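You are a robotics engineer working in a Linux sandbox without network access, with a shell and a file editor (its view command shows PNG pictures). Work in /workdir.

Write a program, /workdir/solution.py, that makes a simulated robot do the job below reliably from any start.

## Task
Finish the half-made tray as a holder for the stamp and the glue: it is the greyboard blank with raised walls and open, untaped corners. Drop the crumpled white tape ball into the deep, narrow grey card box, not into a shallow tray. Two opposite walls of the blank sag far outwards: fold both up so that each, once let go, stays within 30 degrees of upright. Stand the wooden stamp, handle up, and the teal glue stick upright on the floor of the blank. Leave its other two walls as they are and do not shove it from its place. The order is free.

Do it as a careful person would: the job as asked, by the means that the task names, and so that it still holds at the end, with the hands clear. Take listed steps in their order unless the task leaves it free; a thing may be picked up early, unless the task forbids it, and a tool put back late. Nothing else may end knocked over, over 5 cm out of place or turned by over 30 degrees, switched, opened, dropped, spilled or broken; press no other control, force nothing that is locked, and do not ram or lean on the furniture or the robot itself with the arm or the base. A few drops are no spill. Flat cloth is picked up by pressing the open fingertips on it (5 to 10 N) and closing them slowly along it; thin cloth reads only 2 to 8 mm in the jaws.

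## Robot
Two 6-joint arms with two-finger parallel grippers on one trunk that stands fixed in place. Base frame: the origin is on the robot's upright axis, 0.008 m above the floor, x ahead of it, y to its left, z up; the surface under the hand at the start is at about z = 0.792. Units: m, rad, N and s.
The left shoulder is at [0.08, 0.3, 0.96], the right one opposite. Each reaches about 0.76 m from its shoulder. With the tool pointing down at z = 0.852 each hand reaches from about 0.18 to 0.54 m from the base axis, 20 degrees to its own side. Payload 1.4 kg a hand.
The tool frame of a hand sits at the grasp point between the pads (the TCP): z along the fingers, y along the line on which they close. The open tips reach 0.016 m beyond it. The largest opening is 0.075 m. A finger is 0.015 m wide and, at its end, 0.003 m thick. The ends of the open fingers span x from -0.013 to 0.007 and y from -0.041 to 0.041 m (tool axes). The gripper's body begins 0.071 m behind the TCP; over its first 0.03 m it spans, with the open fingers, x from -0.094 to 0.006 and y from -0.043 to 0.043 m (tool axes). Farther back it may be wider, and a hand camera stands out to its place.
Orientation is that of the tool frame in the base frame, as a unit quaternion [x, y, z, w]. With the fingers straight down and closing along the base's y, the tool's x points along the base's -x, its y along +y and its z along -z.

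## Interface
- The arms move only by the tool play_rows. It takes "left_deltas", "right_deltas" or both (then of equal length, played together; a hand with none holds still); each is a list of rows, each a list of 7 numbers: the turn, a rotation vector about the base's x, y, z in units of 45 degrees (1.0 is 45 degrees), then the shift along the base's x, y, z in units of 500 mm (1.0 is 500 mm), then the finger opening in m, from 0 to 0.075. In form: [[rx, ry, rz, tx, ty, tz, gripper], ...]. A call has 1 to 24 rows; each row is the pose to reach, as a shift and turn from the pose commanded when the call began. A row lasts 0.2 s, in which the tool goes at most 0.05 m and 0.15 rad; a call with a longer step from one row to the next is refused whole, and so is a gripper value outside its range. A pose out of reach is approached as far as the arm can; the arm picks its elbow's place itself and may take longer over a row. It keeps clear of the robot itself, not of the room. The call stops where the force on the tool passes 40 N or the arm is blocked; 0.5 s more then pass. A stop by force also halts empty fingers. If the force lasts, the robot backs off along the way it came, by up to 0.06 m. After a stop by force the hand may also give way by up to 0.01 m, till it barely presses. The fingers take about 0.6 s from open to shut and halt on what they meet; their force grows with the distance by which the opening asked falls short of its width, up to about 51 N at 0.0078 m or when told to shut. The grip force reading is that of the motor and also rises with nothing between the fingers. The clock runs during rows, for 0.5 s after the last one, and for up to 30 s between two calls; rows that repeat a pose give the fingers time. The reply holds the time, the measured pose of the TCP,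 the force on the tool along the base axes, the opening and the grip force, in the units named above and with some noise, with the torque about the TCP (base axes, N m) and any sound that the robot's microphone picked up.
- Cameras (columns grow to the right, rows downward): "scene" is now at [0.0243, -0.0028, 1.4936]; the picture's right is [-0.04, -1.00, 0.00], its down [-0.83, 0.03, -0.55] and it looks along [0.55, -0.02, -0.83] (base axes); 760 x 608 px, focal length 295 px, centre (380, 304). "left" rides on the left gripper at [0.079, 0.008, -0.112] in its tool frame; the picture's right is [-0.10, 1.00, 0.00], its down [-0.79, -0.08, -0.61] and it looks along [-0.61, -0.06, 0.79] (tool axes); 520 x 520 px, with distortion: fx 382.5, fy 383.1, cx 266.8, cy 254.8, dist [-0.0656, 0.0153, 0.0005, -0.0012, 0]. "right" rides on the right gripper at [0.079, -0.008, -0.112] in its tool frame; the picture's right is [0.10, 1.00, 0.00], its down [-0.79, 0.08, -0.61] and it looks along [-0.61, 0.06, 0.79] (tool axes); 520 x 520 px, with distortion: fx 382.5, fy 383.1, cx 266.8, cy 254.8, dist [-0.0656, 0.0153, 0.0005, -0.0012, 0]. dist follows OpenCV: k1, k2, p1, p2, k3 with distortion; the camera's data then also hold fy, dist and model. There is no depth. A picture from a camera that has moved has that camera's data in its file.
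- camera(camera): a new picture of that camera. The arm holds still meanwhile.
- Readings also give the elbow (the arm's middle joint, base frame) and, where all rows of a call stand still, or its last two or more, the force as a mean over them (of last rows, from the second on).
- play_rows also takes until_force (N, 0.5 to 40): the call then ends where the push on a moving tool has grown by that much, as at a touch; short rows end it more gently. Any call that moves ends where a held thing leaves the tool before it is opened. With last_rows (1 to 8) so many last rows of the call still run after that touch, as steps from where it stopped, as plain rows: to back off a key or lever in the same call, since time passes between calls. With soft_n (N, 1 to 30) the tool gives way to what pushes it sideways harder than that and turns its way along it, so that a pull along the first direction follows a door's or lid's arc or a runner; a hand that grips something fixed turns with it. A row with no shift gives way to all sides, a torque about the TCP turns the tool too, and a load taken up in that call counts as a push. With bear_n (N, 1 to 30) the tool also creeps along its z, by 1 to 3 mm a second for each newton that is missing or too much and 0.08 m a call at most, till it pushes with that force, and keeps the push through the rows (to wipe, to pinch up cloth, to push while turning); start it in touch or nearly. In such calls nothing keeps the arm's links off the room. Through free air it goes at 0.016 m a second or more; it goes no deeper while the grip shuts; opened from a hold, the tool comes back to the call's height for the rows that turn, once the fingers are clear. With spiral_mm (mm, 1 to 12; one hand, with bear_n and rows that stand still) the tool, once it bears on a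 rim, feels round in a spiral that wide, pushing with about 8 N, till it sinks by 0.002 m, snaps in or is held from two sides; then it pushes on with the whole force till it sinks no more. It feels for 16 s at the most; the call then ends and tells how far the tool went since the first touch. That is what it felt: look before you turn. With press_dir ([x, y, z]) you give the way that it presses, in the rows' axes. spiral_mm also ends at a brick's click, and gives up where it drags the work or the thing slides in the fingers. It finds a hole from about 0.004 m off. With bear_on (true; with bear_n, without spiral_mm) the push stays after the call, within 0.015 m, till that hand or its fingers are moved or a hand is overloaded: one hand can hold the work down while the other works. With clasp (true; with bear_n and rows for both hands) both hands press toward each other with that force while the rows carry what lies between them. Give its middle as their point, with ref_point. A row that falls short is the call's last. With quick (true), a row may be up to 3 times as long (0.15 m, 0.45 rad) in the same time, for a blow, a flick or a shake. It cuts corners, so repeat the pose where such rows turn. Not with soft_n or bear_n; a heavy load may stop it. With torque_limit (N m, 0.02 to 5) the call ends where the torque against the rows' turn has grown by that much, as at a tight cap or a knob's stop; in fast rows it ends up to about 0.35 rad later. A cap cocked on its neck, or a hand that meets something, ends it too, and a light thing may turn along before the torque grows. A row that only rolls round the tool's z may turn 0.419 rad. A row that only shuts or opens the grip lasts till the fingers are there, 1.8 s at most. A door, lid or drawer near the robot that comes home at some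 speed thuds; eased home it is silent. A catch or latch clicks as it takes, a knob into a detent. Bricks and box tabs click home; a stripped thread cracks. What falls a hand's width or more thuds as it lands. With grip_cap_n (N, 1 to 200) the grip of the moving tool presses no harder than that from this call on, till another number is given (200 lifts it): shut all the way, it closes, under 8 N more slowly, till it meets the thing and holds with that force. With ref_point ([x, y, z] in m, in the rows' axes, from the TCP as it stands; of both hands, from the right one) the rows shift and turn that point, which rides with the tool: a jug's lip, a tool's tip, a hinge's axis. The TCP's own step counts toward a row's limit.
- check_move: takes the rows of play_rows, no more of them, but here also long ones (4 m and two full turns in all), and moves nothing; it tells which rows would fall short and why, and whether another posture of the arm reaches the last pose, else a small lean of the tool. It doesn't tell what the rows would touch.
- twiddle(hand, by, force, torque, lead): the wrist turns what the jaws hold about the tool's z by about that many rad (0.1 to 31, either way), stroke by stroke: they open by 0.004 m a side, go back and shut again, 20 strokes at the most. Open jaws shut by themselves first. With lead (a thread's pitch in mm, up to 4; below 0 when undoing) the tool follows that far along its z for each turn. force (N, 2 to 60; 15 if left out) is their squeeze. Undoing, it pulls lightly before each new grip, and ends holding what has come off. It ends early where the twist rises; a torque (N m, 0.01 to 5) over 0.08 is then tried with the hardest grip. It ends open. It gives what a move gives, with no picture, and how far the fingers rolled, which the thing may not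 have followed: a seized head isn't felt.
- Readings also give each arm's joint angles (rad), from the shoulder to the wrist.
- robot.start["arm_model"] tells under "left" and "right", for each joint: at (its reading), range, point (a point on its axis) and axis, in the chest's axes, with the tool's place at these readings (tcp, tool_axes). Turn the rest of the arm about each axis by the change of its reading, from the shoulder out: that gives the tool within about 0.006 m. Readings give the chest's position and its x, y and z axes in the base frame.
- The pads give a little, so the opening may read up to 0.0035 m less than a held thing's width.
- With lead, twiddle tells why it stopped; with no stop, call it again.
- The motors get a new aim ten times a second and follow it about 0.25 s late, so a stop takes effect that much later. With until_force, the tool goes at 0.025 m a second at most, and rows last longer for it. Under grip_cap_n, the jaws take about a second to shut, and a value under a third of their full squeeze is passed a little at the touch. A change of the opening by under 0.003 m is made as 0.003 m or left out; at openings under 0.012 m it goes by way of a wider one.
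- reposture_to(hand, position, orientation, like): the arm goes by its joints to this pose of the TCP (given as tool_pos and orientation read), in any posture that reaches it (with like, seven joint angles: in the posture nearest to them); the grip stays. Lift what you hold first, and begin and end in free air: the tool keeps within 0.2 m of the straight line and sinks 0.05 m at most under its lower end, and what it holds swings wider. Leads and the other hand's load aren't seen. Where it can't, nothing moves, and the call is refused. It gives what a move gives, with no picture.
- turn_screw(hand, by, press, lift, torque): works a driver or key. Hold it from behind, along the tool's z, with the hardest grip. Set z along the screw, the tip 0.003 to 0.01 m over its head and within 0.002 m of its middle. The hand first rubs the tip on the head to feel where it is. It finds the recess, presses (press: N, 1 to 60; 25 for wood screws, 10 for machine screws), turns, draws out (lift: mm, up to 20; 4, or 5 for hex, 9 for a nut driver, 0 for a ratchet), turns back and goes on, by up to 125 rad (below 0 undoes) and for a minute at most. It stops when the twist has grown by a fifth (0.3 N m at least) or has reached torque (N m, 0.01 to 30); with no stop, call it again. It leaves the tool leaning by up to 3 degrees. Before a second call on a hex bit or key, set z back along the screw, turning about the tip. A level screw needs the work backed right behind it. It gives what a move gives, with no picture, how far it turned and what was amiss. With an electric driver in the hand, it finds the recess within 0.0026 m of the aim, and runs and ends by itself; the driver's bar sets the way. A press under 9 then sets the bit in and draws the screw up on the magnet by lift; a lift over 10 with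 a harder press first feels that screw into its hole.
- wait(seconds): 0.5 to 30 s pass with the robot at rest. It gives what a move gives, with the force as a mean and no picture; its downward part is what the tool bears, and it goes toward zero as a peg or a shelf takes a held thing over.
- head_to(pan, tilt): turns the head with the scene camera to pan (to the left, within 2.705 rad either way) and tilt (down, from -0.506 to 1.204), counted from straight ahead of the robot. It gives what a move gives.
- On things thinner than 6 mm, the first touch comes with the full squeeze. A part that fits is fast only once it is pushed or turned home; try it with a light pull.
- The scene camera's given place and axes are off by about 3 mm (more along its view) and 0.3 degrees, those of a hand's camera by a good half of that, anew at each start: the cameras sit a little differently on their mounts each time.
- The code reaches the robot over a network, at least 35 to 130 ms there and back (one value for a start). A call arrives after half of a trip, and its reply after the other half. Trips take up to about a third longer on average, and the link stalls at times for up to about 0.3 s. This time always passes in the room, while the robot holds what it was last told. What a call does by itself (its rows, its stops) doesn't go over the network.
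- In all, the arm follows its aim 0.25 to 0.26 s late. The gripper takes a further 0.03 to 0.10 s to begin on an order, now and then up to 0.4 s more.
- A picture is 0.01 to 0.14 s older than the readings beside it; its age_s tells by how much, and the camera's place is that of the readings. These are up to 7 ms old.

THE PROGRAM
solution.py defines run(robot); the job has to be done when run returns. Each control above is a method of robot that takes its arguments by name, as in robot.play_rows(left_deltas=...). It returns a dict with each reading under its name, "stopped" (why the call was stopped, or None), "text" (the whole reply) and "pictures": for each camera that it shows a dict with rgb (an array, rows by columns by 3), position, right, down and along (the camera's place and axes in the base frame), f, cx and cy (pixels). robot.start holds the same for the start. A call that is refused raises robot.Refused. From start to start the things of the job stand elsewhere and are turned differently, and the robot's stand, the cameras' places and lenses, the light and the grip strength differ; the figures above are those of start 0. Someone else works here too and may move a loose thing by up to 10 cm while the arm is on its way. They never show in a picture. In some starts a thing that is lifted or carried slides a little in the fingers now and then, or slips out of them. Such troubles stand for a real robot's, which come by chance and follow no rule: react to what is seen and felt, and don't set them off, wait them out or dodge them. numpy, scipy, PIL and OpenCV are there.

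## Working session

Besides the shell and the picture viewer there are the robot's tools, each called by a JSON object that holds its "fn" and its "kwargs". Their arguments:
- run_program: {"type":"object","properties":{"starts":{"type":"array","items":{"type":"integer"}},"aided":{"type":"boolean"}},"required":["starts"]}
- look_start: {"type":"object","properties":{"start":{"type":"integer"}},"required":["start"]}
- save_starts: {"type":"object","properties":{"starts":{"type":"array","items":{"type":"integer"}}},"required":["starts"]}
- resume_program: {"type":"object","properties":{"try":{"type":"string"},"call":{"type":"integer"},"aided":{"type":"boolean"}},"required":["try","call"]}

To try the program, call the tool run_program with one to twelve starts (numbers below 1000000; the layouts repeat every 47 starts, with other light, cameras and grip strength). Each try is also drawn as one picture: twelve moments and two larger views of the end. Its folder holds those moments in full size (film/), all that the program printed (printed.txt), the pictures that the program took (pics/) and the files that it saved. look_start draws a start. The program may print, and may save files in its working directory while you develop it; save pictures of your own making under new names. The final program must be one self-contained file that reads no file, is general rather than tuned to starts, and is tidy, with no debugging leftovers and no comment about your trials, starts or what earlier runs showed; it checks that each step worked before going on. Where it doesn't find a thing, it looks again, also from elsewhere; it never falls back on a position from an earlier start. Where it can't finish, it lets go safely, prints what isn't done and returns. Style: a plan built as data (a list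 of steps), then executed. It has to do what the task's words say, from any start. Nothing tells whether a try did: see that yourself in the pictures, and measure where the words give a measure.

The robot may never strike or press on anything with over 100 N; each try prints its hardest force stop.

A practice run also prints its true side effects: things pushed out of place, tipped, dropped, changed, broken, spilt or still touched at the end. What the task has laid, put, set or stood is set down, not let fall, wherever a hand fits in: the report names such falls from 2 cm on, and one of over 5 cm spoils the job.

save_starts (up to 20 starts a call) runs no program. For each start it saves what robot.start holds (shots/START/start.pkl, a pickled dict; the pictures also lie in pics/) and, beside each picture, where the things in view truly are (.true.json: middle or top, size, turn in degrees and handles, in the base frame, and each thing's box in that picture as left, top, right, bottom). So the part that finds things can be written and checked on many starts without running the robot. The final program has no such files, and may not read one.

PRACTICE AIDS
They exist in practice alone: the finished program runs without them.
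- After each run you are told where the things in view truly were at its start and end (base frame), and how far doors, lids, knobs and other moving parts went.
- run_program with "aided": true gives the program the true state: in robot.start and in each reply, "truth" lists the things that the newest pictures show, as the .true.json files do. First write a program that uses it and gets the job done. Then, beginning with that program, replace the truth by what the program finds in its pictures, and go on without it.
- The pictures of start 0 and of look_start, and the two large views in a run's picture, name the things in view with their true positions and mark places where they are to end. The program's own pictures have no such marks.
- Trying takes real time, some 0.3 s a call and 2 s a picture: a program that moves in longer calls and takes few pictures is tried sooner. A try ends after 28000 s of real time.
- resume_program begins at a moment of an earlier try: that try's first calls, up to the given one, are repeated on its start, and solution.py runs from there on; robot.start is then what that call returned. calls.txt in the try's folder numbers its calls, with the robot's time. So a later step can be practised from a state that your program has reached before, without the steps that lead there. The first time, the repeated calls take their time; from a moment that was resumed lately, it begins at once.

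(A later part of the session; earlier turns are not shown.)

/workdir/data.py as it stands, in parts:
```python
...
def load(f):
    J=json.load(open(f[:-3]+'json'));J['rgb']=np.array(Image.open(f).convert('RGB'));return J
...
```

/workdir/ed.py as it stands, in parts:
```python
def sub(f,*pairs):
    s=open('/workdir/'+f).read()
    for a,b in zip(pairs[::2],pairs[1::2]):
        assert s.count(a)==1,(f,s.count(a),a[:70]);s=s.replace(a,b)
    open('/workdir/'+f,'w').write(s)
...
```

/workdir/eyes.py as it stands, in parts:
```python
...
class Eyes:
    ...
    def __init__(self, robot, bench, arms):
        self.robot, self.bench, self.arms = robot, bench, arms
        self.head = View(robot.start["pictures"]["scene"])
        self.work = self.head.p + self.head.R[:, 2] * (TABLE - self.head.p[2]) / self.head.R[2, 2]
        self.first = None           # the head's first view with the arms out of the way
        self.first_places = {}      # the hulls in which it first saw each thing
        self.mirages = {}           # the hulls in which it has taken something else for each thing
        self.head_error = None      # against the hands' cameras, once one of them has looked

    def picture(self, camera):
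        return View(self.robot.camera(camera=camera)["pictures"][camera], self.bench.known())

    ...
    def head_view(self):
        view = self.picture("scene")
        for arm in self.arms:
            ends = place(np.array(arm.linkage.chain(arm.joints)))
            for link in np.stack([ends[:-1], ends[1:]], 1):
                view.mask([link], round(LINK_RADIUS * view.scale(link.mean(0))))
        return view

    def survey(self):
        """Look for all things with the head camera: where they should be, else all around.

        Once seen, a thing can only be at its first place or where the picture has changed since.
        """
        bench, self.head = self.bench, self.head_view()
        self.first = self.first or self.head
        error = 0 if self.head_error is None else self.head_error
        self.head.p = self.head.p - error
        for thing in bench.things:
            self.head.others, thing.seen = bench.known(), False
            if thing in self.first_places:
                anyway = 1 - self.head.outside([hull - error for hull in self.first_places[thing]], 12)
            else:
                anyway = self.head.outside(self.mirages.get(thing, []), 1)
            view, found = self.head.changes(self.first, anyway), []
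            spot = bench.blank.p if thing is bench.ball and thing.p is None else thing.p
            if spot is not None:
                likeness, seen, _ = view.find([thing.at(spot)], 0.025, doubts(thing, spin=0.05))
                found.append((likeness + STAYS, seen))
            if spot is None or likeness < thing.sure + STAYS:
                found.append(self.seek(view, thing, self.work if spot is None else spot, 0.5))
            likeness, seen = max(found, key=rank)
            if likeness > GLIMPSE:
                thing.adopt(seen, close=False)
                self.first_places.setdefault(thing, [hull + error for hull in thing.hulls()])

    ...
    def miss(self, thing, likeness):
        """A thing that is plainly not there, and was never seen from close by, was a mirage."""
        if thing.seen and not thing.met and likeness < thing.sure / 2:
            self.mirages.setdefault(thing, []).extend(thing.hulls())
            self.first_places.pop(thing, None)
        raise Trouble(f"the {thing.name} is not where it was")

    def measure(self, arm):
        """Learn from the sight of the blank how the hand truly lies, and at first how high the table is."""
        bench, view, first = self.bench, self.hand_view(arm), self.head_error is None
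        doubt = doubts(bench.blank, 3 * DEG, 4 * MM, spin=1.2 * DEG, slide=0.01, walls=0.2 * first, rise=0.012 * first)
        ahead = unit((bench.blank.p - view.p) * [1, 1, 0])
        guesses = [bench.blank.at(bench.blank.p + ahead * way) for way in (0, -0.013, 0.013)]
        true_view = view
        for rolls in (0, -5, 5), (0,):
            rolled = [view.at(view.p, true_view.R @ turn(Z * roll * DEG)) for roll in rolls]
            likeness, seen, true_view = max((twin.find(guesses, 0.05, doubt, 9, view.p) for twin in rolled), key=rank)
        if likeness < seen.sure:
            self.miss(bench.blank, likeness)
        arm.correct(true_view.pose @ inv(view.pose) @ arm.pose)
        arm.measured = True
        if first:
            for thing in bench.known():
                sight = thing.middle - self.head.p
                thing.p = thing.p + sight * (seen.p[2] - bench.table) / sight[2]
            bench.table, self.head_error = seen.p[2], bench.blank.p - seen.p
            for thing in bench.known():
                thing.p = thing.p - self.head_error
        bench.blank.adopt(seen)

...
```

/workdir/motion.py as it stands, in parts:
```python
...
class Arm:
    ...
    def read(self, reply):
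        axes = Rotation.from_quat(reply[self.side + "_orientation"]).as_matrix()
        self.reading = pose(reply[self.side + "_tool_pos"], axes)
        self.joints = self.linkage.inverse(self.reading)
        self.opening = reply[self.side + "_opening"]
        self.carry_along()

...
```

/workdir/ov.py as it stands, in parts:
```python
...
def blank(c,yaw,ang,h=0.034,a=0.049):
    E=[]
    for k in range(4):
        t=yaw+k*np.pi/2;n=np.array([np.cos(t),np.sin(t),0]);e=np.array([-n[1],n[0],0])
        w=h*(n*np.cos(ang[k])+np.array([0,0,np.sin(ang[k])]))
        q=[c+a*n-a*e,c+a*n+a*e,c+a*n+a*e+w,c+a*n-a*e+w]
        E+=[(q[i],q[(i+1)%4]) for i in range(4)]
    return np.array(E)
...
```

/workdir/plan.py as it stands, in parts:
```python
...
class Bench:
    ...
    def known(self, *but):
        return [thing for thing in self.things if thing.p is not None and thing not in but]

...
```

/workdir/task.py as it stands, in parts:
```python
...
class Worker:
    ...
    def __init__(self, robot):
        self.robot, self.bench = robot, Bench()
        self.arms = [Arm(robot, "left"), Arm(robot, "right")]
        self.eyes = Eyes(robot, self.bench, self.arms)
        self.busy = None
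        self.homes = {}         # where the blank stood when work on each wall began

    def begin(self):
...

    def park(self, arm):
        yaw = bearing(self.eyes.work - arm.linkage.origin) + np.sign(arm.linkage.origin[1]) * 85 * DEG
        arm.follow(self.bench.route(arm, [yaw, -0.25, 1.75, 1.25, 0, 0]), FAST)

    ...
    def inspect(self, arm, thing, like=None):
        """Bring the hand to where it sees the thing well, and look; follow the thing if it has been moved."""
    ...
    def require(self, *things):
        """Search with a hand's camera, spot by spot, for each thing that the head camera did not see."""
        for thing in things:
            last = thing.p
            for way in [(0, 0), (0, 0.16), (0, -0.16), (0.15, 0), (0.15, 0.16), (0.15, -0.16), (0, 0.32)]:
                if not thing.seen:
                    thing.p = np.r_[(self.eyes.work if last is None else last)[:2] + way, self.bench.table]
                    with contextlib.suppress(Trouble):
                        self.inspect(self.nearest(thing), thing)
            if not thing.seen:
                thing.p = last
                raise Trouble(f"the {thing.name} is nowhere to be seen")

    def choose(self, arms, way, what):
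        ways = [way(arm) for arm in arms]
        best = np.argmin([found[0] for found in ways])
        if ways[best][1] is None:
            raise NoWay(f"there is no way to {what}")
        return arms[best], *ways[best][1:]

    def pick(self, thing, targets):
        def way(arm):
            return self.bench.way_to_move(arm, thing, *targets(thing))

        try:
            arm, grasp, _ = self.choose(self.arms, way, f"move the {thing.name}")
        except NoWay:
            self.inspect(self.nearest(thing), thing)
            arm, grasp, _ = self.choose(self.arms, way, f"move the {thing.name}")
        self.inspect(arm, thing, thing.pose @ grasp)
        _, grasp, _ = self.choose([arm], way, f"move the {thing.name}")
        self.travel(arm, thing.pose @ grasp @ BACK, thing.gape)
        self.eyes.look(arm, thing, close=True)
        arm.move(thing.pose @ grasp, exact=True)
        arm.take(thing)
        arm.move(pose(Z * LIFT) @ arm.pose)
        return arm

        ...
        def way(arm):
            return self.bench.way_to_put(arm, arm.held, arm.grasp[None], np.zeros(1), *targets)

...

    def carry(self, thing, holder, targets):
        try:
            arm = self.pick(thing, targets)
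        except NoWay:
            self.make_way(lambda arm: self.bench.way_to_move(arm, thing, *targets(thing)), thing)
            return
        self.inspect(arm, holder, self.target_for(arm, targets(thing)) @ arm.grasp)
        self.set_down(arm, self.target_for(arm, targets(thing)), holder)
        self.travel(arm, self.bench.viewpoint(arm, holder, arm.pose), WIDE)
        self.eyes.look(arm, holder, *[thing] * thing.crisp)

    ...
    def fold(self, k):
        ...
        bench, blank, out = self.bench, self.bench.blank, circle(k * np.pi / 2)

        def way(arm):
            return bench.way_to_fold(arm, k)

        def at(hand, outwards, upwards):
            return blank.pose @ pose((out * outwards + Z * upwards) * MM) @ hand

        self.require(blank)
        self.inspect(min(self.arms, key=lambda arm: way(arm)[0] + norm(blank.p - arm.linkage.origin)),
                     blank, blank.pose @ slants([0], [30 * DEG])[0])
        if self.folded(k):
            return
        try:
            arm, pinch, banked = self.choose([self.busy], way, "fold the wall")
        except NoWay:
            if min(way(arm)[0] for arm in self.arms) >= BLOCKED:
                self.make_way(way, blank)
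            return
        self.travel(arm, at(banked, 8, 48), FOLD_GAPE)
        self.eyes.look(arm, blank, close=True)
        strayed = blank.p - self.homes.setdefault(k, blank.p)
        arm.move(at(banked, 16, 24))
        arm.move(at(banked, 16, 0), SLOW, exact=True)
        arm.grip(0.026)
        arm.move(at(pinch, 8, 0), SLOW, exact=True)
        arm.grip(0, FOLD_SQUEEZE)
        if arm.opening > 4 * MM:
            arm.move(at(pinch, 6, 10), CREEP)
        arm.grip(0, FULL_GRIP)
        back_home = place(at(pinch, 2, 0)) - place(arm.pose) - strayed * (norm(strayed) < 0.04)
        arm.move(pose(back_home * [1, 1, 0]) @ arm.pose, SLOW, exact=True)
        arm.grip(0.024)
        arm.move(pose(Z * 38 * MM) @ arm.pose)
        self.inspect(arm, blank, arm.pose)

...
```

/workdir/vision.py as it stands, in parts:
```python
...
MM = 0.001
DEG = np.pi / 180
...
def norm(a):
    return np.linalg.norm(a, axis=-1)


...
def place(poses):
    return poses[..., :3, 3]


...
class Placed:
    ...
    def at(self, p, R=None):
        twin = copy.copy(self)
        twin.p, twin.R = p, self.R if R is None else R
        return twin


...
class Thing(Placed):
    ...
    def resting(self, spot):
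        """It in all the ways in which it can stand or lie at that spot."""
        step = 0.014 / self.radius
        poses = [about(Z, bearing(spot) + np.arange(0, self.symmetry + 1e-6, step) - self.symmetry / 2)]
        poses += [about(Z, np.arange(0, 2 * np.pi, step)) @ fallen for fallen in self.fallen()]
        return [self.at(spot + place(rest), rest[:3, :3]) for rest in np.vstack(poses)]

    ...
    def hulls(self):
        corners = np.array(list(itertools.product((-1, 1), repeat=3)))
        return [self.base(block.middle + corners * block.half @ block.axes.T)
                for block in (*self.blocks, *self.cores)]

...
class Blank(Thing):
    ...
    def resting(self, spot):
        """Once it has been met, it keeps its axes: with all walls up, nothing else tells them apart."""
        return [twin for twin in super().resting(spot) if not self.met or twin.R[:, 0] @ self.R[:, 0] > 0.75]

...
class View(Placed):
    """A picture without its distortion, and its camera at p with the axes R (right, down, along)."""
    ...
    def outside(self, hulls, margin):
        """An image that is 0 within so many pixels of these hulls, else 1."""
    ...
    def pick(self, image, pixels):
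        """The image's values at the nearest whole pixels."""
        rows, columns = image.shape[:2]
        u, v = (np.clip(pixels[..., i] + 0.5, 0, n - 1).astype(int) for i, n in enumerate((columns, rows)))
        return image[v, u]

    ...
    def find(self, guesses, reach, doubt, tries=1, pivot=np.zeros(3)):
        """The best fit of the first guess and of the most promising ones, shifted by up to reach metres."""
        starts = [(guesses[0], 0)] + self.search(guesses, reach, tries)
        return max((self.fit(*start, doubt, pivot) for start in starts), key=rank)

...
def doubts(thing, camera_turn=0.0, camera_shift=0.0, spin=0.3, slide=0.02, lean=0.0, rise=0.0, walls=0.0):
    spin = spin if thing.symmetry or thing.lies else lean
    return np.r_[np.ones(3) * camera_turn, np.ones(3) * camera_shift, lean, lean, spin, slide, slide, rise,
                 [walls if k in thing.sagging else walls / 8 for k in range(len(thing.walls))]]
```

View /workdir/runs/024_start18810/film.png

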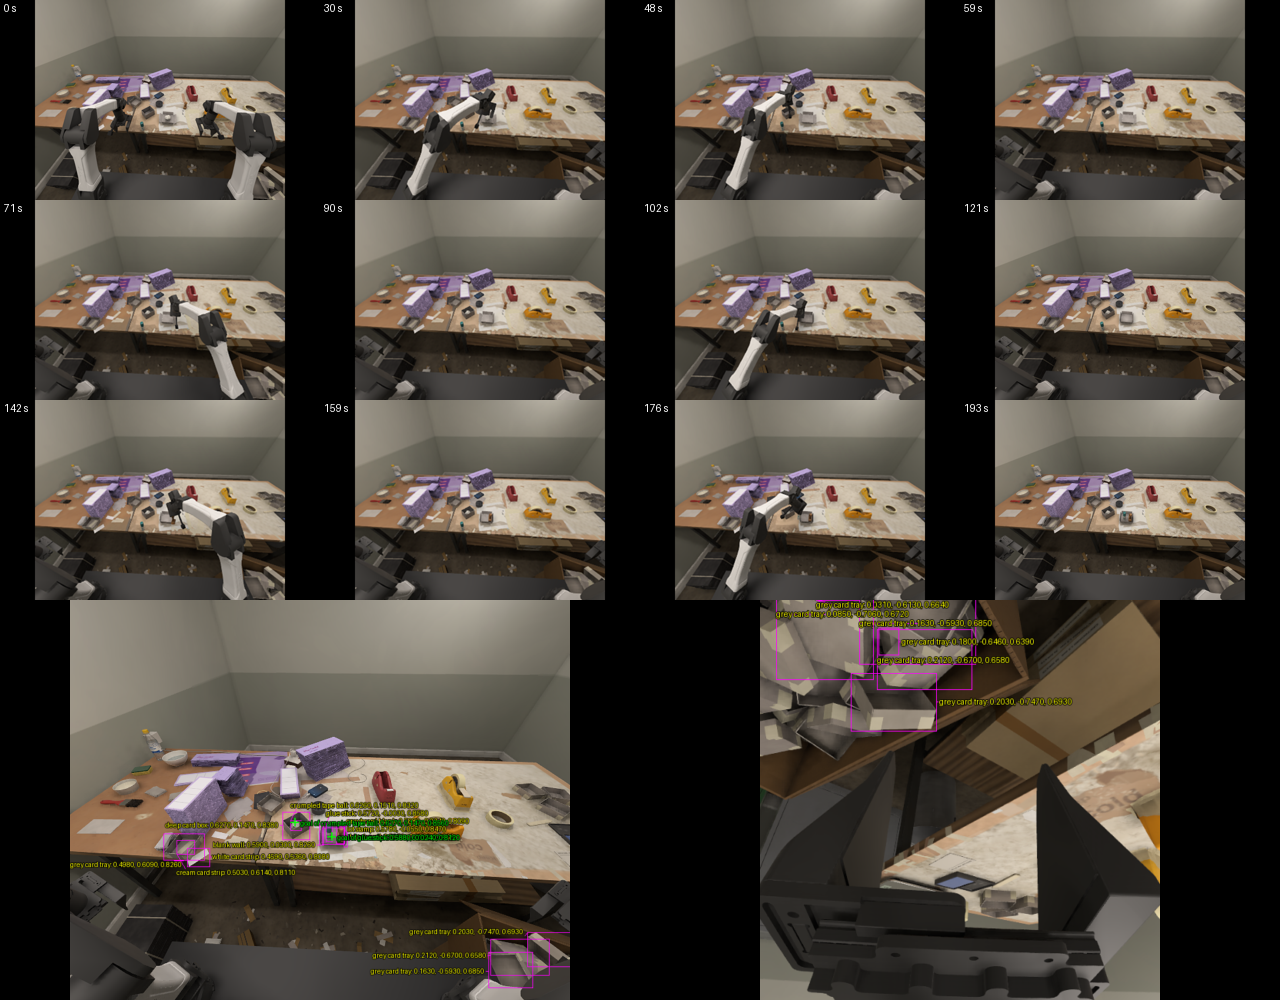

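```bash
cd /workdir && cp vision.py motion.py plan.py eyes.py task.py bak1/ && python3 - <<'E'
from ed import *
sub('eyes.py',
'''        self.first_places = {}      # the hulls in which it first saw each thing
''','''        self.first_seen = {}        # each thing as it first saw it
''',
'''        error = 0 if self.head_error is None else self.head_error
        self.head.p = self.head.p - error
''','',
'''        view = self.picture("scene")
''','''        view = self.picture("scene")
        if self.head_error is not None:
            view.p = view.p - self.head_error
''',
'''            if thing in self.first_places:
                anyway = 1 - self.head.outside([hull - error for hull in self.first_places[thing]], 12)
''','''            if thing in self.first_seen:
                anyway = 1 - self.head.outside(self.first_seen[thing].hulls(), 12)
''',
'self.first_places.setdefault(thing, [hull + error for hull in thing.hulls()])','self.first_seen.setdefault(thing, seen)',
'self.first_places.pop','self.first_seen.pop',
'''            for thing in bench.known():
                sight = thing.middle - self.head.p
''','''            things = *bench.known(), *self.first_seen.values()
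            for thing in things:
                sight = thing.middle - self.head.p
''',
'''            for thing in bench.known():
                thing.p = thing.p - self.head_error
''','''            for thing in things:
                thing.p = thing.p - self.head_error
''')
sub('task.py',
'''        self.homes = {}         # where the blank stood when work on each wall began
''','',
'''        strayed = blank.p - self.homes.setdefault(k, blank.p)
''','',
'''        self.require(blank)
        self.inspect(min(''','''        self.require(blank)
        strayed = blank.p - self.eyes.first_seen.get(blank, blank).p
        self.inspect(min(''',
'at(pinch, 2, 0)) - place(arm.pose)','at(pinch, -1, 0)) - place(arm.pose)')
E
sed -n 1,125p eyes.py; cat mock.py
```

```text
from plan import *


# ------------------------------------------------------------------ looking

GLIMPSE = 0.36          # the least likeness that counts from as far off as the head camera
STAYS = 0.1             # by how much likeness a thing's last place is preferred to any other
LINK_RADIUS = 0.065


class Eyes:
    """Keeps what is known of the bench up to date with the cameras."""

    def __init__(self, robot, bench, arms):
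        self.robot, self.bench, self.arms = robot, bench, arms
        self.head = View(robot.start["pictures"]["scene"])
        self.work = self.head.p + self.head.R[:, 2] * (TABLE - self.head.p[2]) / self.head.R[2, 2]
        self.first = None           # the head's first view with the arms out of the way
        self.first_seen = {}        # each thing as it first saw it
        self.mirages = {}           # the hulls in which it has taken something else for each thing
        self.head_error = None      # against the hands' cameras, once one of them has looked

    def picture(self, camera):
        return View(self.robot.camera(camera=camera)["pictures"][camera], self.bench.known())

    def seek(self, view, thing, around, radius, **doubt):
        """The best fit of the thing anywhere on the table near that point, however it rests."""
        step = 0.14 * norm(around - view.p)
        steps = np.arange(-8, 9) * step
        spots = np.array([(around[0] + x, around[1] + y, self.bench.table) for x in steps for y in steps
                          if np.hypot(x, y) < radius])
        spots = spots[np.abs(norm(spots[:, :2]) - 0.62) < 0.29]
        guesses = [guess for spot in spots for guess in thing.resting(spot)] or [thing]
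        return view.find(guesses, 0.6 * step, doubts(thing, slide=0.1, **doubt), 12, view.p)[:2]

    def head_view(self):
        view = self.picture("scene")
        if self.head_error is not None:
            view.p = view.p - self.head_error
        for arm in self.arms:
            ends = place(np.array(arm.linkage.chain(arm.joints)))
            for link in np.stack([ends[:-1], ends[1:]], 1):
                view.mask([link], round(LINK_RADIUS * view.scale(link.mean(0))))
        return view

    def survey(self):
        """Look for all things with the head camera: where they should be, else all around.

        Once seen, a thing can only be at its first place or where the picture has changed since.
        """
        bench, self.head = self.bench, self.head_view()
        self.first = self.first or self.head
        for thing in bench.things:
            self.head.others, thing.seen = bench.known(), False
            if thing in self.first_seen:
                anyway = 1 - self.head.outside(self.first_seen[thing].hulls(), 12)
            else:
                anyway = self.head.outside(self.mirages.get(thing, []), 1)
            view, found = self.head.changes(self.first, anyway), []
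            spot = bench.blank.p if thing is bench.ball and thing.p is None else thing.p
            if spot is not None:
                likeness, seen, _ = view.find([thing.at(spot)], 0.025, doubts(thing, spin=0.05))
                found.append((likeness + STAYS, seen))
            if spot is None or likeness < thing.sure + STAYS:
                found.append(self.seek(view, thing, self.work if spot is None else spot, 0.5))
            likeness, seen = max(found, key=rank)
            if likeness > GLIMPSE:
                thing.adopt(seen, close=False)
                self.first_seen.setdefault(thing, seen)

    def hand_view(self, arm):
        view = self.picture(arm.side)
        view.pose = arm.pose @ inv(arm.reading) @ view.pose
        view.mask([carried(arm.pose, solid) for solid in (*fingers(arm.opening), *skin(PLATE))], 6)
        return view

    def miss(self, thing, likeness):
        """A thing that is plainly not there, and was never seen from close by, was a mirage."""
        if thing.seen and not thing.met and likeness < thing.sure / 2:
            self.mirages.setdefault(thing, []).extend(thing.hulls())
            self.first_seen.pop(thing, None)
        raise Trouble(f"the {thing.name} is not where it was")

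    def measure(self, arm):
        """Learn from the sight of the blank how the hand truly lies, and at first how high the table is."""
        bench, view, first = self.bench, self.hand_view(arm), self.head_error is None
        doubt = doubts(bench.blank, 3 * DEG, 4 * MM, spin=1.2 * DEG, slide=0.01, walls=0.2 * first, rise=0.012 * first)
        ahead = unit((bench.blank.p - view.p) * [1, 1, 0])
        guesses = [bench.blank.at(bench.blank.p + ahead * way) for way in (0, -0.013, 0.013)]
        true_view = view
        for rolls in (0, -5, 5), (0,):
            rolled = [view.at(view.p, true_view.R @ turn(Z * roll * DEG)) for roll in rolls]
            likeness, seen, true_view = max((twin.find(guesses, 0.05, doubt, 9, view.p) for twin in rolled), key=rank)
        if likeness < seen.sure:
            self.miss(bench.blank, likeness)
        arm.correct(true_view.pose @ inv(view.pose) @ arm.pose)
        arm.measured = True
        if first:
            things = *bench.known(), *self.first_seen.values()
            for thing in things:
                sight = thing.middle - self.head.p
                thing.p = thing.p + sight * (seen.p[2] - bench.table) / sight[2]
            bench.table, self.head_error = seen.p[2], bench.blank.p - seen.p
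            for thing in things:
                thing.p = thing.p - self.head_error
        bench.blank.adopt(seen)

    def look(self, arm, *targets, close=False):
        """Measure how a held thing sits in the fingers, and the things in the hand's view, the targets last."""
        view = first_view = self.hand_view(arm)
        if arm.held and arm.held.crisp:
            doubt = doubts(arm.held, spin=0.1, slide=0.008, lean=0.2, rise=0.01)
            likeness, seen, _ = view.find([arm.held], 0.025, doubt)
            if likeness > seen.sure:
                arm.grasp = inv(seen.pose) @ arm.pose
                arm.carry_along()
        if arm.held:
            view.mask(arm.held.hulls(), 8)
        beside = [thing for thing in self.bench.known(arm.held, *targets) if thing.crisp and view.shows(thing)]
        for thing in (*beside, *targets):
            wide = thing in targets and not close
            thorough = wide and not arm.held
            doubt = doubts(thing, 0.7 * DEG * thing.crisp, 3 * MM * thing.crisp, walls=0.2 * thorough)
            likeness, seen, true_view = view.find([thing], 0.025 if wide else 0.01, doubt, 1, place(arm.pose))
            if thorough and thing.variants():
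import task
from task import *
from t_hand import truths
import pickle,json,sys,time,os
import motion;motion.LAG[:]*=.4
class Mock:
    class Refused(Exception):pass
    def __init__(s,n):
        s.start=pickle.load(open(f'shots/{n}/start.pkl','rb'));s.r={k:v for k,v in s.start.items() if k!='pictures'};s.r.update(stopped=None,text='');s.calls=s.rows=0
        s.T=truths({'truth':sum((json.load(open(f'shots/{n}/pics/000_{c}.true.json'))['things'] for c in('scene','left','right')),[])});s.low={}
        View.blank=s.T['blank']
        for t in s.T.values():t.p=t.p+X*float(os.environ.get('DX',0))
        s.T.setdefault('stamp',Stamp().at(s.T['blank'].base(np.array([.05,-.15,0]))))
    def play_rows(s,**kw):
        side='left' if 'left_deltas' in kw else 'right';rows=np.array(kw[side+'_deltas']);assert len(rows)<=24
        p=np.array(s.r[side+'_tool_pos']);R=Rotation.from_quat(s.r[side+'_orientation']).as_matrix()
        P=np.array([pose(p,R)]+[pose(p+r[3:6]*.5,turn(r[:3]*np.pi/4)@R) for r in rows]);d,a=apart(P[1:],P[:-1]);assert d.max()<.05 and a.max()<.15,(d,a)
        w=s.worker;arm=w.arms[side=='right'];g=rows[-1,6];near=None
        for t in w.bench.known():
            if hasattr(t,'hold') and norm(t.base(Z*t.hold)-place(P[-1]))<.02:near=t
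        if arm.held or near:g=max(g,(arm.held or near).width)
        pts=carried(P[1:],np.vstack([fingers(g).reshape(-1,3),BODY_SKIN]+([carried(inv(arm.grasp),arm.held.skin())] if arm.held else [])))
        if sys._getframe(3).f_code.co_name in('travel','park'):
          for t in w.bench.known(arm.held):s.low[t.name]=min(s.low.get(t.name,99),round(t.gap(pts)/MM))
          for t in w.bench.known(arm.held):
            gg=t.gaps(pts).reshape(len(P)-1,-1).min(1)
            if gg.min()<.008:print('   tight',t.name,side,[sys._getframe(i).f_code.co_name+':'+str(sys._getframe(i).f_lineno) for i in (3,4,5)],'open',s.r[side+'_opening'].__round__(3),g.__round__(3),(gg/MM).round().astype(int))
          s.low['table']=min(s.low.get('table',99),round((pts[:,2].min()-w.bench.table)/MM))
        s.r.update({side+'_tool_pos':place(P[-1]),side+'_orientation':Rotation.from_matrix(P[-1][:3,:3]).as_quat(),side+'_opening':g});s.calls+=1;s.rows+=len(rows)
        return s.r
def survey(self,*a,**k):
    if self.bench.blank.p is None:
        for t in self.bench.things:t.adopt(self.robot.T[t.name])
        self.bench.table=self.bench.blank.p[2]
    for t in self.bench.things:t.seen=True
def look(self,arm,*t,**k):
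    f=sys._getframe(1)
    if f.f_code.co_name=='fold':self.bench.blank.walls=np.where(np.arange(4)==f.f_locals['k'],75*DEG,self.bench.blank.walls)
_a=Worker.make_way
def aside(s,way,sub):
    P=[t.p for t in s.bench.things];t0=time.time();_a(s,way,sub)
    for t,p in zip(s.bench.things,P):
        if norm(t.p-p)>.001:print('  aside',t.name,s.busy.side,(p[:2]/MM).round(),(t.p[:2]/MM).round(),t.R[:,2].round(1),round(time.time()-t0),'s')
Worker.make_way=aside
View.bare=lambda s,spot:-.085<s.blank.own(spot)[0]<.05
task.print=lambda *a:a[0]=='Done:' or print(' ',*a)
Eyes.survey=survey;Eyes.look=look;Eyes.measure=lambda s,arm:setattr(arm,'measured',True)
_i=Worker.__init__
def init(s,r):_i(s,r);r.worker=s
Worker.__init__=init
if __name__=='__main__':
  for n in map(int,sys.argv[1:]):
    t0=time.time();m=Mock(n);run(m);print(n,'calls',m.calls,'rows',m.rows,m.low,round(time.time()-t0),flush=True)
```

```bash
cd /workdir && python3 - <<'E'
from ed import *
sub('eyes.py',
'LINK_RADIUS = 0.065\n','''LINK_RADIUS = 0.065     # of the arms' links, which hide the table from the head camera
AT_HAND = 0.33, 0.91    # how far from the robot's axis things are sought
''',
'''        spots = np.array([(around[0] + x, around[1] + y, self.bench.table) for x in steps for y in steps
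                          if np.hypot(x, y) < radius])
        spots = spots[np.abs(norm(spots[:, :2]) - 0.62) < 0.29]
        guesses = [guess for spot in spots for guess in thing.resting(spot)] or [thing]
''','''        spots = np.array([(around[0] + x, around[1] + y, self.bench.table) for x in steps for y in steps
                          if np.hypot(x, y) < radius])
        guesses = [guess for spot in spots if AT_HAND[0] < norm(spot[:2]) < AT_HAND[1]
                   for guess in thing.resting(spot)] or [thing]
''',
'''        doubt = doubts(bench.blank, 3 * DEG, 4 * MM, spin=1.2 * DEG, slide=0.01, walls=0.2 * first, rise=0.012 * first)
''','''        doubt = doubts(bench.blank, 3 * DEG, 4 * MM, spin=1.2 * DEG, slide=0.01,
                       walls=0.2 * first, rise=0.012 * first)
''',
'''            likeness, seen, true_view = max((twin.find(guesses, 0.05, doubt, 9, view.p) for twin in rolled), key=rank)
''','''            fits = [twin.find(guesses, 0.05, doubt, 9, view.p) for twin in rolled]
            likeness, seen, true_view = max(fits, key=rank)
''')
sub('task.py',
'''    def choose(self, arms, way, what):
''','''    def choose(self, arms, way, what):
        """The arm with the cheapest way, and that way."""
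''',
'''    def pick(self, thing, targets):
''','''    def pick(self, thing, targets):
        """Lift the thing with the hand and the grasp that can best bring it to one of the targets."""
''',
'''    def carry(self, thing, holder, targets):
''','''    def carry(self, thing, holder, targets):
        """Move the thing into the holder and look at it there; if there is no way, make one instead."""
''',
'''    def park(self, arm):
''','''    def park(self, arm):
        """Swing the arm to its own side, out of the head camera's way."""
''')
sub('vision.py',
'''    spin = spin if thing.symmetry''','''    """How far a camera and a thing may be off, in the order in which View.fit takes them."""
    spin = spin if thing.symmetry''')
E
./mk.sh vision.py motion.py plan.py eyes.py task.py; awk 'length>118' solution.py; python3 -m pyflakes solution.py 2>&1 | head; python3 - <<'E'
import re,collections
s=open('/workdir/solution.py').read()
names=set(re.findall(r'def (\w+)',s))|set(re.findall(r'^([A-Z_]+)\b',s,re.M))|set(re.findall(r'self\.(\w+)',s))
print([n for n in names if len(re.findall(r'\b'+n+r'\b',s))<2])
E
grep -n -B4 -A3 "^# -----" solution.py | sed -n 17,60p; OMP_NUM_THREADS=1 python3 mock.py 0 14 37; ./mk.sh vision.py motion.py plan.py eyes.py task.py dbg.py
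```

```text
1450 solution.py
        return ramp(shaded, 0.3, 0.6) * ramp(view.pick(view.paint(self.colour), pixels[:, up > 0.5]).mean(1), 0.3, 0.9)
python3.13: No module named pyflakes
['run']
387-    return np.clip((values - low) / (high - low), 0, 1)
--
586-    return np.r_[np.ones(3) * camera_turn, np.ones(3) * camera_shift, lean, lean, spin, slide, slide, rise,
587-                 [walls if k in thing.sagging else walls / 8 for k in range(len(thing.walls))]]
588-
589-
590:# ------------------------------------------------------------------ the arms
591-
592-FAST, STEADY, SLOW, CREEP = 0.04, 0.02, 0.008, 0.003    # metres a row
593-LAG = np.array([4, 12, 10, 7, 6, 6]) * 0.001            # by which friction holds each joint back, in rad
--
806-        thing, self.held = self.held, None
807-        self.grip(thing.release)
808-
809-
810:# ------------------------------------------------------------------ finding ways
811-
812-TABLE = 0.80            # the table's rough height, until a hand's camera has measured it
813-BLOCKED = 100           # the cost of a way on which the hand would touch something
--
1023-        best, choice = cheapest(costs, cost)
1024-        return best, choice and pinches[choice], choice and banked[choice]
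1025-
1026-
1027:# ------------------------------------------------------------------ looking
1028-
1029-GLIMPSE = 0.36          # the least likeness that counts from as far off as the head camera
1030-STAYS = 0.1             # by how much likeness a thing's last place is preferred to any other
--
1163-                self.miss(thing, likeness)
1164-        arm.correct(view.pose @ inv(first_view.pose) @ arm.pose)
1165-
1166-
1167:# ------------------------------------------------------------------ working
1168-
1169-FOLD_SQUEEZE = 14       # too light to flick the blank away
1170-UPRIGHT = 64 * DEG      # a wall at this angle is safely within 30 degrees of upright
0 calls 85 rows 400 {'table': 46, 'blank': 19, 'box': 39, 'stamp': 23, 'glue': 29, 'ball': 27} 7
14 calls 84 rows 441 {'table': 47, 'blank': 25, 'box': 21, 'stamp': 17, 'glue': 23, 'ball': 21} 10
37 calls 83 rows 412 {'table': 47, 'blank': 22, 'box': 16, 'stamp': 17, 'glue': 24, 'ball': 23} 9
1517 solution.py
```

{"fn": "save_starts", "kwargs": {"starts": [200001,200002,200003,200004,200005,200006,200007,200008,200009,200010,200011,200012,200013,200014,200015,200016,200017,200018,200019,200020]}}

```text
shots/200001: start.pkl, pics/000_scene.true.json, pics/000_right.true.json, pics/000_left.true.json
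shots/200002: start.pkl, pics/000_scene.true.json, pics/000_right.true.json, pics/000_left.true.json
shots/200003: start.pkl, pics/000_scene.true.json, pics/000_right.true.json, pics/000_left.true.json
shots/200004: start.pkl, pics/000_scene.true.json, pics/000_right.true.json, pics/000_left.true.json
shots/200005: start.pkl, pics/000_scene.true.json, pics/000_right.true.json, pics/000_left.true.json
shots/200006: start.pkl, pics/000_scene.true.json, pics/000_right.true.json, pics/000_left.true.json
shots/200007: start.pkl, pics/000_scene.true.json, pics/000_right.true.json, pics/000_left.true.json
shots/200008: start.pkl, pics/000_scene.true.json, pics/000_right.true.json, pics/000_left.true.json
shots/200009: start.pkl, pics/000_scene.true.json, pics/000_right.true.json, pics/000_left.true.json
shots/200010: start.pkl, pics/000_scene.true.json, pics/000_right.true.json, pics/000_left.true.json
shots/200011: start.pkl, pics/000_scene.true.json, pics/000_right.true.json, pics/000_left.true.json
shots/200012: start.pkl, pics/000_scene.true.json, pics/000_right.true.json, pics/000_left.true.json
shots/200013: start.pkl, pics/000_scene.true.json, pics/000_right.true.json, pics/000_left.true.json
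shots/200014: start.pkl, pics/000_scene.true.json, pics/000_right.true.json, pics/000_left.true.json
shots/200015: start.pkl, pics/000_scene.true.json, pics/000_right.true.json, pics/000_left.true.json
shots/200016: start.pkl, pics/000_scene.true.json, pics/000_right.true.json, pics/000_left.true.json
shots/200017: start.pkl, pics/000_scene.true.json, pics/000_right.true.json, pics/000_left.true.json
shots/200018: start.pkl, pics/000_scene.true.json, pics/000_right.true.json, pics/000_left.true.json
shots/200019: start.pkl, pics/000_scene.true.json, pics/000_right.true.json, pics/000_left.true.json
shots/200020: start.pkl, pics/000_scene.true.json, pics/000_right.true.json, pics/000_left.true.json
```

{"fn": "save_starts", "kwargs": {"starts": [200021,200022,200023,200024,200025,200026,200027,200028,200029,200030,200031,200032,200033,200034,200035,200036,200037,200038,200039,200040]}}

```text
shots/200021: start.pkl, pics/000_scene.true.json, pics/000_right.true.json, pics/000_left.true.json
shots/200022: start.pkl, pics/000_scene.true.json, pics/000_right.true.json, pics/000_left.true.json
shots/200023: start.pkl, pics/000_scene.true.json, pics/000_right.true.json, pics/000_left.true.json
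shots/200024: start.pkl, pics/000_scene.true.json, pics/000_right.true.json, pics/000_left.true.json
shots/200025: start.pkl, pics/000_scene.true.json, pics/000_right.true.json, pics/000_left.true.json
shots/200026: start.pkl, pics/000_scene.true.json, pics/000_right.true.json, pics/000_left.true.json
shots/200027: start.pkl, pics/000_scene.true.json, pics/000_right.true.json, pics/000_left.true.json
shots/200028: start.pkl, pics/000_scene.true.json, pics/000_right.true.json, pics/000_left.true.json
shots/200029: start.pkl, pics/000_scene.true.json, pics/000_right.true.json, pics/000_left.true.json
shots/200030: start.pkl, pics/000_scene.true.json, pics/000_right.true.json, pics/000_left.true.json
shots/200031: start.pkl, pics/000_scene.true.json, pics/000_right.true.json, pics/000_left.true.json
shots/200032: start.pkl, pics/000_scene.true.json, pics/000_right.true.json, pics/000_left.true.json
shots/200033: start.pkl, pics/000_scene.true.json, pics/000_right.true.json, pics/000_left.true.json
shots/200034: start.pkl, pics/000_scene.true.json, pics/000_right.true.json, pics/000_left.true.json
shots/200035: start.pkl, pics/000_scene.true.json, pics/000_right.true.json, pics/000_left.true.json
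shots/200036: start.pkl, pics/000_scene.true.json, pics/000_right.true.json, pics/000_left.true.json
shots/200037: start.pkl, pics/000_scene.true.json, pics/000_right.true.json, pics/000_left.true.json
shots/200038: start.pkl, pics/000_scene.true.json, pics/000_right.true.json, pics/000_left.true.json
shots/200039: start.pkl, pics/000_scene.true.json, pics/000_right.true.json, pics/000_left.true.json
shots/200040: start.pkl, pics/000_scene.true.json, pics/000_right.true.json, pics/000_left.true.json
```

{"fn": "save_starts", "kwargs": {"starts": [200041,200042,200043,200044,200045,200046,200047,200048,200049,200050,200051,200052,200053,200054,200055,200056,200057,200058,200059,200060]}}

```text
shots/200041: start.pkl, pics/000_scene.true.json, pics/000_right.true.json, pics/000_left.true.json
shots/200042: start.pkl, pics/000_scene.true.json, pics/000_right.true.json, pics/000_left.true.json
shots/200043: start.pkl, pics/000_scene.true.json, pics/000_right.true.json, pics/000_left.true.json
shots/200044: start.pkl, pics/000_scene.true.json, pics/000_right.true.json, pics/000_left.true.json
shots/200045: start.pkl, pics/000_scene.true.json, pics/000_right.true.json, pics/000_left.true.json
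shots/200046: start.pkl, pics/000_scene.true.json, pics/000_right.true.json, pics/000_left.true.json
shots/200047: start.pkl, pics/000_scene.true.json, pics/000_right.true.json, pics/000_left.true.json
shots/200048: start.pkl, pics/000_scene.true.json, pics/000_right.true.json, pics/000_left.true.json
shots/200049: start.pkl, pics/000_scene.true.json, pics/000_right.true.json, pics/000_left.true.json
shots/200050: start.pkl, pics/000_scene.true.json, pics/000_right.true.json, pics/000_left.true.json
shots/200051: start.pkl, pics/000_scene.true.json, pics/000_right.true.json, pics/000_left.true.json
shots/200052: start.pkl, pics/000_scene.true.json, pics/000_right.true.json, pics/000_left.true.json
shots/200053: start.pkl, pics/000_scene.true.json, pics/000_right.true.json, pics/000_left.true.json
shots/200054: start.pkl, pics/000_scene.true.json, pics/000_right.true.json, pics/000_left.true.json
shots/200055: start.pkl, pics/000_scene.true.json, pics/000_right.true.json, pics/000_left.true.json
shots/200056: start.pkl, pics/000_scene.true.json, pics/000_right.true.json, pics/000_left.true.json
shots/200057: start.pkl, pics/000_scene.true.json, pics/000_right.true.json, pics/000_left.true.json
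shots/200058: start.pkl, pics/000_scene.true.json, pics/000_right.true.json, pics/000_left.true.json
shots/200059: start.pkl, pics/000_scene.true.json, pics/000_right.true.json, pics/000_left.true.json
shots/200060: start.pkl, pics/000_scene.true.json, pics/000_right.true.json, pics/000_left.true.json
```

```bash
cd /workdir && cat > t_st.py <<'E'
import glob,json,numpy as np,sys
rows=[]
for d in glob.glob('shots/*'):
    n=int(d[6:]);T={}
    for c in('scene','left','right'):T.update({t['name']:t for t in json.load(open(f'{d}/pics/000_{c}.true.json'))['things']})
    b=T['greyboard blank'];far=max(min(np.hypot(T[k]['centre'][0]-.08,T[k]['centre'][1]-s) for s in(.3,-.3)) for k in('deep card box','lot stamp','glue stick') if k in T)
    rows.append((n,n%47,*b['centre'][:2],b['yaw'],far))
r=np.array(sorted(rows));np.set_printoptions(precision=2,suppress=True,linewidth=200)
print(len(r),np.percentile(r[:,2:],[0,5,50,95,100],axis=0))
print(r[(abs(r[:,4]+92)>10)|(r[:,2]>.635)|(r[:,2]<.55)|(r[:,5]>.7)])
E
python3 t_st.py
```

```text
127 [[   0.38   -0.46 -133.      0.44]
 [   0.55   -0.14  -98.      0.57]
 [   0.59   -0.08  -94.      0.63]
 [   0.62    0.01  -86.      0.68]
 [   0.64    0.04  -85.      0.7 ]]
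[[     4.        4.        0.55     -0.1     -95.        0.62]
 [    14.       14.        0.38     -0.46   -133.        0.44]
 [    17.       17.        0.61     -0.08    -90.        0.7 ]
 [    30.       30.        0.55     -0.03    -89.        0.48]
 [    36.       36.        0.54     -0.12    -98.        0.59]
 [    37.       37.        0.39     -0.39   -131.        0.54]
 [    39.       39.        0.64      0.03    -87.        0.62]
 [  5018.       36.        0.54     -0.12    -98.        0.59]
 [200021.       36.        0.54     -0.12    -98.        0.59]
 [200024.       39.        0.64      0.03    -87.        0.62]
 [200028.       43.        0.54     -0.12    -95.        0.6 ]
 [200034.        2.        0.55      0.04    -85.        0.54]
 [200036.        4.        0.55     -0.1     -95.        0.62]]
```

```bash
cd /workdir && (OMP_NUM_THREADS=1 nohup python3 t_sv.py $(seq 200001 200060) > sv.txt 2>&1 &) ; echo ok
```

```text
ok
```

{"fn": "run_program", "kwargs": {"starts": [200001,200002,200003,200004,200005,200006,200007,200008,200009,200010,200011,200012]}}

```text
start 200001: the program ran to its end; ended at 211 s after 119 calls; force stops 0; side effects: none; picture: runs/028_start200001/film.png
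truly, at the start (base frame, m): crumpled tape ball middle [0.588, -0.03, 0.828], turned -89.0 degrees; deep card box middle [0.64, 0.17, 0.834], turned -107.0 degrees; blank wall middle [0.587, -0.093, 0.816], turned to 39.2 degrees (shut 0.0, open 90.0); blank wall middle [0.588, 0.032, 0.816], turned to 39.2 degrees (shut 0.0, open 90.0); lot stamp middle [0.685, -0.128, 0.842], turned -40.0 degrees; greyboard blank middle [0.587, -0.03, 0.805], turned -91.0 degrees; glue stick middle [0.549, 0.111, 0.853], turned -141.0 degrees; cream card strip middle [0.527, 0.425, 0.806], turned -89.0 degrees; white card strip middle [0.439, 0.534, 0.805], turned -89.0 degrees; cream card strip middle [0.597, 0.45, 0.805], turned -89.0 degrees; white card strip middle [0.555, 0.497, 0.806], turned -89.0 degrees; tape roll middle [0.655, -0.442, 0.877], turned to -0.0 degrees (shut 0.0, open 360.0); blank wall middle [0.533, -0.03, 0.822], turned to 73.1 degrees (shut 0.0, open 90.0); tape dispenser middle [0.656, -0.474, 0.852], turned -89.0 degrees; grey card tray middle [0.474, 0.609, 0.823], turned 179.0 degrees; grey card tray middle [0.762, 0.313, 0.825], turned -115.0 degrees
truly, at the end (base frame, m): crumpled tape ball middle [0.637, 0.173, 0.828], turned -75.0 degrees; deep card box middle [0.64, 0.17, 0.834], turned -107.0 degrees; blank wall middle [0.589, -0.083, 0.822], turned to 74.4 degrees (shut 0.0, open 90.0); blank wall middle [0.589, 0.025, 0.822], turned to 76.8 degrees (shut 0.0, open 90.0); lot stamp middle [0.586, -0.057, 0.843], turned 1.0 degrees; greyboard blank middle [0.589, -0.029, 0.805], turned -90.0 degrees; glue stick middle [0.568, -0.008, 0.854], turned 138.0 degrees; white card strip middle [0.439, 0.534, 0.805], turned -89.0 degrees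; grey card tray middle [0.474, 0.609, 0.823], turned 179.0 degrees; grey card tray middle [0.195, -0.607, 0.681], turned 14.0 degrees; cream card strip middle [0.479, 0.614, 0.807], turned 162.0 degrees; cream card strip middle [0.527, 0.425, 0.806], turned -89.0 degrees; cream card strip middle [0.537, 0.4, 0.805], turned -89.0 degrees; white card strip middle [0.555, 0.497, 0.806], turned -89.0 degrees; grey card tray middle [-0.005, -0.56, 0.67], turned -134.0 degrees; grey card tray middle [0.064, -0.633, 0.66], turned 29.0 degrees
truly, parts that move: blank wall turns from 0 (shut) to 90 (open) degrees: 39.2 at the start, 38.9 to 39.8 on the way, 39.8 at the end; blank wall turns from 0 (shut) to 90 (open) degrees: 39.2 at the start, 38.7 to 39.2 on the way, 38.7 at the end; tape roll turns from 0 (shut) to 360 (open) degrees: -0 at the start, -0 to -0 on the way, -0 at the end; blank wall turns from 0 (shut) to 90 (open) degrees: 73.1 at the start, 73.1 to 73.6 on the way, 73.6 at the end; blank wall turns from 0 (shut) to 90 (open) degrees: 73.1 at the start, 73.1 to 73.2 on the way, 73.2 at the end; blank wall turns from 0 (shut) to 90 (open) degrees: 0 at the start, 0 to 0 on the way, 0 at the end; blank wall turns from 0 (shut) to 90 (open) degrees: 0 at the start, 0 to 0 on the way, 0 at the end; blank wall turns from 0 (shut) to 90 (open) degrees: -0.1 at the start, -0.1 to -0.1 on the way, -0.1 at the end
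Done: the tape ball is in the deep box
Done: the blank's right wall stays up
Done: the blank's left wall stays up
Done: the stamp stands in the blank
Done: the glue stick stands in the blank

start 200002: the program ran to its end; ended at 239 s after 140 calls; force stops 0; side effects: none; picture: runs/028_start200002/film.png
truly, at the start (base frame, m): crumpled tape ball middle [0.558, -0.081, 0.814], turned -88.0 degrees; deep card box middle [0.59, 0.188, 0.821], turned -151.0 degrees; blank wall middle [0.557, -0.144, 0.802], turned to 39.2 degrees (shut 0.0, open 90.0); blank wall middle [0.558, -0.018, 0.802], turned to 39.2 degrees (shut 0.0, open 90.0); lot stamp middle [0.711, -0.128, 0.828], turned 77.0 degrees; greyboard blank middle [0.557, -0.081, 0.791], turned -90.0 degrees; glue stick middle [0.535, 0.031, 0.839], turned -28.0 degrees; cream card strip middle [0.506, 0.349, 0.791], turned -88.0 degrees; cream card strip middle [0.496, 0.374, 0.792], turned -88.0 degrees; white card strip middle [0.408, 0.483, 0.791], turned -88.0 degrees; white card strip middle [0.525, 0.446, 0.792], turned -89.0 degrees; cream card strip middle [0.567, 0.399, 0.791], turned -88.0 degrees; blank wall middle [0.503, -0.081, 0.808], turned to 73.1 degrees (shut 0.0, open 90.0); grey card tray middle [0.444, 0.558, 0.809], turned 180.0 degrees; cream card strip middle [0.449, 0.563, 0.793], turned 163.0 degrees; tape roll middle [0.626, -0.493, 0.863], turned to -0.0 degrees (shut 0.0, open 360.0)
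truly, at the end (base frame, m): crumpled tape ball middle [0.582, 0.191, 0.814], turned -99.0 degrees; deep card box middle [0.59, 0.188, 0.821], turned -151.0 degrees; blank wall middle [0.558, -0.136, 0.809], turned to 75.2 degrees (shut 0.0, open 90.0); blank wall middle [0.558, -0.029, 0.809], turned to 77.9 degrees (shut 0.0, open 90.0); lot stamp middle [0.55, -0.098, 0.83], turned 11.0 degrees; greyboard blank middle [0.558, -0.082, 0.791], turned -90.0 degrees; glue stick middle [0.537, -0.061, 0.841], turned -32.0 degrees; white card strip middle [0.408, 0.483, 0.791], turned -88.0 degrees; grey card tray middle [0.444, 0.558, 0.809], turned 180.0 degrees; cream card strip middle [0.449, 0.563, 0.793], turned 163.0 degrees; cream card strip middle [0.496, 0.374, 0.792], turned -88.0 degrees; grey card strip middle [0.464, 0.658, 0.807], turned -162.0 degrees; white card strip middle [0.465, 0.666, 0.81], turned -169.0 degrees; white card strip middle [0.464, 0.659, 0.801], turned -176.0 degrees; white card strip middle [0.464, 0.657, 0.797], turned -176.0 degrees; white card strip middle [0.465, 0.668, 0.808], turned -175.0 degrees
truly, parts that move: blank wall turns from 0 (shut) to 90 (open) degrees: 39.2 at the start, 37.4 to 88.6 on the way, 75.3 at the end; blank wall turns from 0 (shut) to 90 (open) degrees: 39.2 at the start, 38 to 90.6 on the way, 90.6 at the end; blank wall turns from 0 (shut) to 90 (open) degrees: 73.1 at the start, 73.1 to 73.2 on the way, 73.2 at the end; tape roll turns from 0 (shut) to 360 (open) degrees: -0 at the start, -0 to -0 on the way, -0 at the end; blank wall turns from 0 (shut) to 90 (open) degrees: 73.1 at the start, 73.1 to 73.7 on the way, 73.7 at the end; blank wall turns from 0 (shut) to 90 (open) degrees: 0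 at the start, 0 to 0 on the way, 0 at the end; blank wall turns from 0 (shut) to 90 (open) degrees: 0 at the start, 0 to 0 on the way, 0 at the end; blank wall turns from 0 (shut) to 90 (open) degrees: -0.1 at the start, -0.1 to -0.1 on the way, -0.1 at the end
Done: the tape ball is in the deep box
Done: the blank's right wall stays up
Done: the blank's left wall stays up
Done: the stamp stands in the blank
Done: the glue stick stands in the blank

start 200003: the program ran to its end; ended at 174 s after 105 calls; force stops 0; side effects: none; picture: runs/028_start200003/film.png
truly, at the start (base frame, m): crumpled tape ball middle [0.607, -0.108, 0.83], turned -92.0 degrees; deep card box middle [0.682, 0.095, 0.836], turned -164.0 degrees; blank wall middle [0.601, -0.171, 0.818], turned to 39.2 degrees (shut 0.0, open 90.0); blank wall middle [0.611, -0.045, 0.818], turned to 39.2 degrees (shut 0.0, open 90.0); lot stamp middle [0.751, -0.162, 0.843], turned -13.0 degrees; greyboard blank middle [0.606, -0.108, 0.807], turned -94.0 degrees; glue stick middle [0.563, 0.14, 0.854], turned -152.0 degrees; cream card strip middle [0.576, 0.35, 0.808], turned -92.0 degrees; cream card strip middle [0.584, 0.325, 0.806], turned -92.0 degrees; white card strip middle [0.495, 0.465, 0.806], turned -92.0 degrees; blank wall middle [0.551, -0.104, 0.824], turned to 73.1 degrees (shut 0.0, open 90.0); cream card strip middle [0.647, 0.371, 0.806], turned -92.0 degrees; grey card tray middle [0.535, 0.537, 0.824], turned 176.0 degrees; cream card strip middle [0.54, 0.542, 0.809], turned 159.0 degrees; blank wall middle [0.66, -0.112, 0.824], turned to 73.1 degrees (shut 0.0, open 90.0); tape dispenser middle [0.645, -0.555, 0.853], turned -92.0 degrees
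truly, at the end (base frame, m): crumpled tape ball middle [0.697, 0.107, 0.83], turned -73.0 degrees; deep card box middle [0.682, 0.094, 0.836], turned -163.0 degrees; blank wall middle [0.602, -0.161, 0.824], turned to 77.4 degrees (shut 0.0, open 90.0); blank wall middle [0.61, -0.054, 0.824], turned to 75.6 degrees (shut 0.0, open 90.0); lot stamp middle [0.599, -0.11, 0.845], turned -15.0 degrees; greyboard blank middle [0.606, -0.107, 0.807], turned -95.0 degrees; glue stick middle [0.563, 0.14, 0.854], turned -152.0 degrees; grey card tray middle [0.177, -0.658, 0.683], turned 10.0 degrees; grey card tray middle [0.044, -0.675, 0.662], turned 25.0 degrees; grey card tray middle [0.225, -0.736, 0.656], turned -101.0 degrees; grey card tray middle [0.193, -0.712, 0.637], turned 44.0 degrees; grey card tray middle [0.103, -0.652, 0.621], turned -56.0 degrees; grey card tray middle [0.097, -0.77, 0.67], turned -162.0 degrees; grey card tray middle [0.214, -0.813, 0.691], turned -141.0 degrees; white card strip middle [0.495, 0.465, 0.806], turned -92.0 degrees; grey card tray middle [0.129, -0.635, 0.569], turned -115.0 degrees
truly, parts that move: blank wall turns from 0 (shut) to 90 (open) degrees: 39.2 at the start, 38.1 to 39.2 on the way, 38.1 at the end; blank wall turns from 0 (shut) to 90 (open) degrees: 39.2 at the start, 39 to 75.6 on the way, 75.6 at the end; blank wall turns from 0 (shut) to 90 (open) degrees: 73.1 at the start, 73.1 to 73.6 on the way, 73.6 at the end; blank wall turns from 0 (shut) to 90 (open) degrees: 73.1 at the start, 73.1 to 73.3 on the way, 73.3 at the end; blank wall turns from 0 (shut) to 90 (open) degrees: 0 at the start, 0 to 0 on the way, 0 at the end; blank wall turns from 0 (shut) to 90 (open) degrees: -0.1 at the start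, -0.1 to -0.1 on the way, -0.1 at the end; blank wall turns from 0 (shut) to 90 (open) degrees: 0 at the start, 0 to 0 on the way, 0 at the end; tape roll turns from 0 (shut) to 360 (open) degrees: -0 at the start, -0 to -0 on the way, -0 at the end
Trouble: the glue is nowhere to be seen.
Trouble: the glue is nowhere to be seen.
Trouble: the glue is nowhere to be seen.
Trouble: the glue is nowhere to be seen.
Trouble: the glue is nowhere to be seen.
Trouble: the glue is nowhere to be seen.
Trouble: the glue is nowhere to be seen.
Trouble: the glue is nowhere to be seen.
Done: the tape ball is in the deep box
Done: the blank's right wall stays up
Done: the blank's left wall stays up
Done: the stamp stands in the blank
NOT done: the glue stick stands in the blank

start 200004: the program ran to its end; ended at 200 s after 117 calls; force stops 0; side effects: none; picture: runs/028_start200004/film.png
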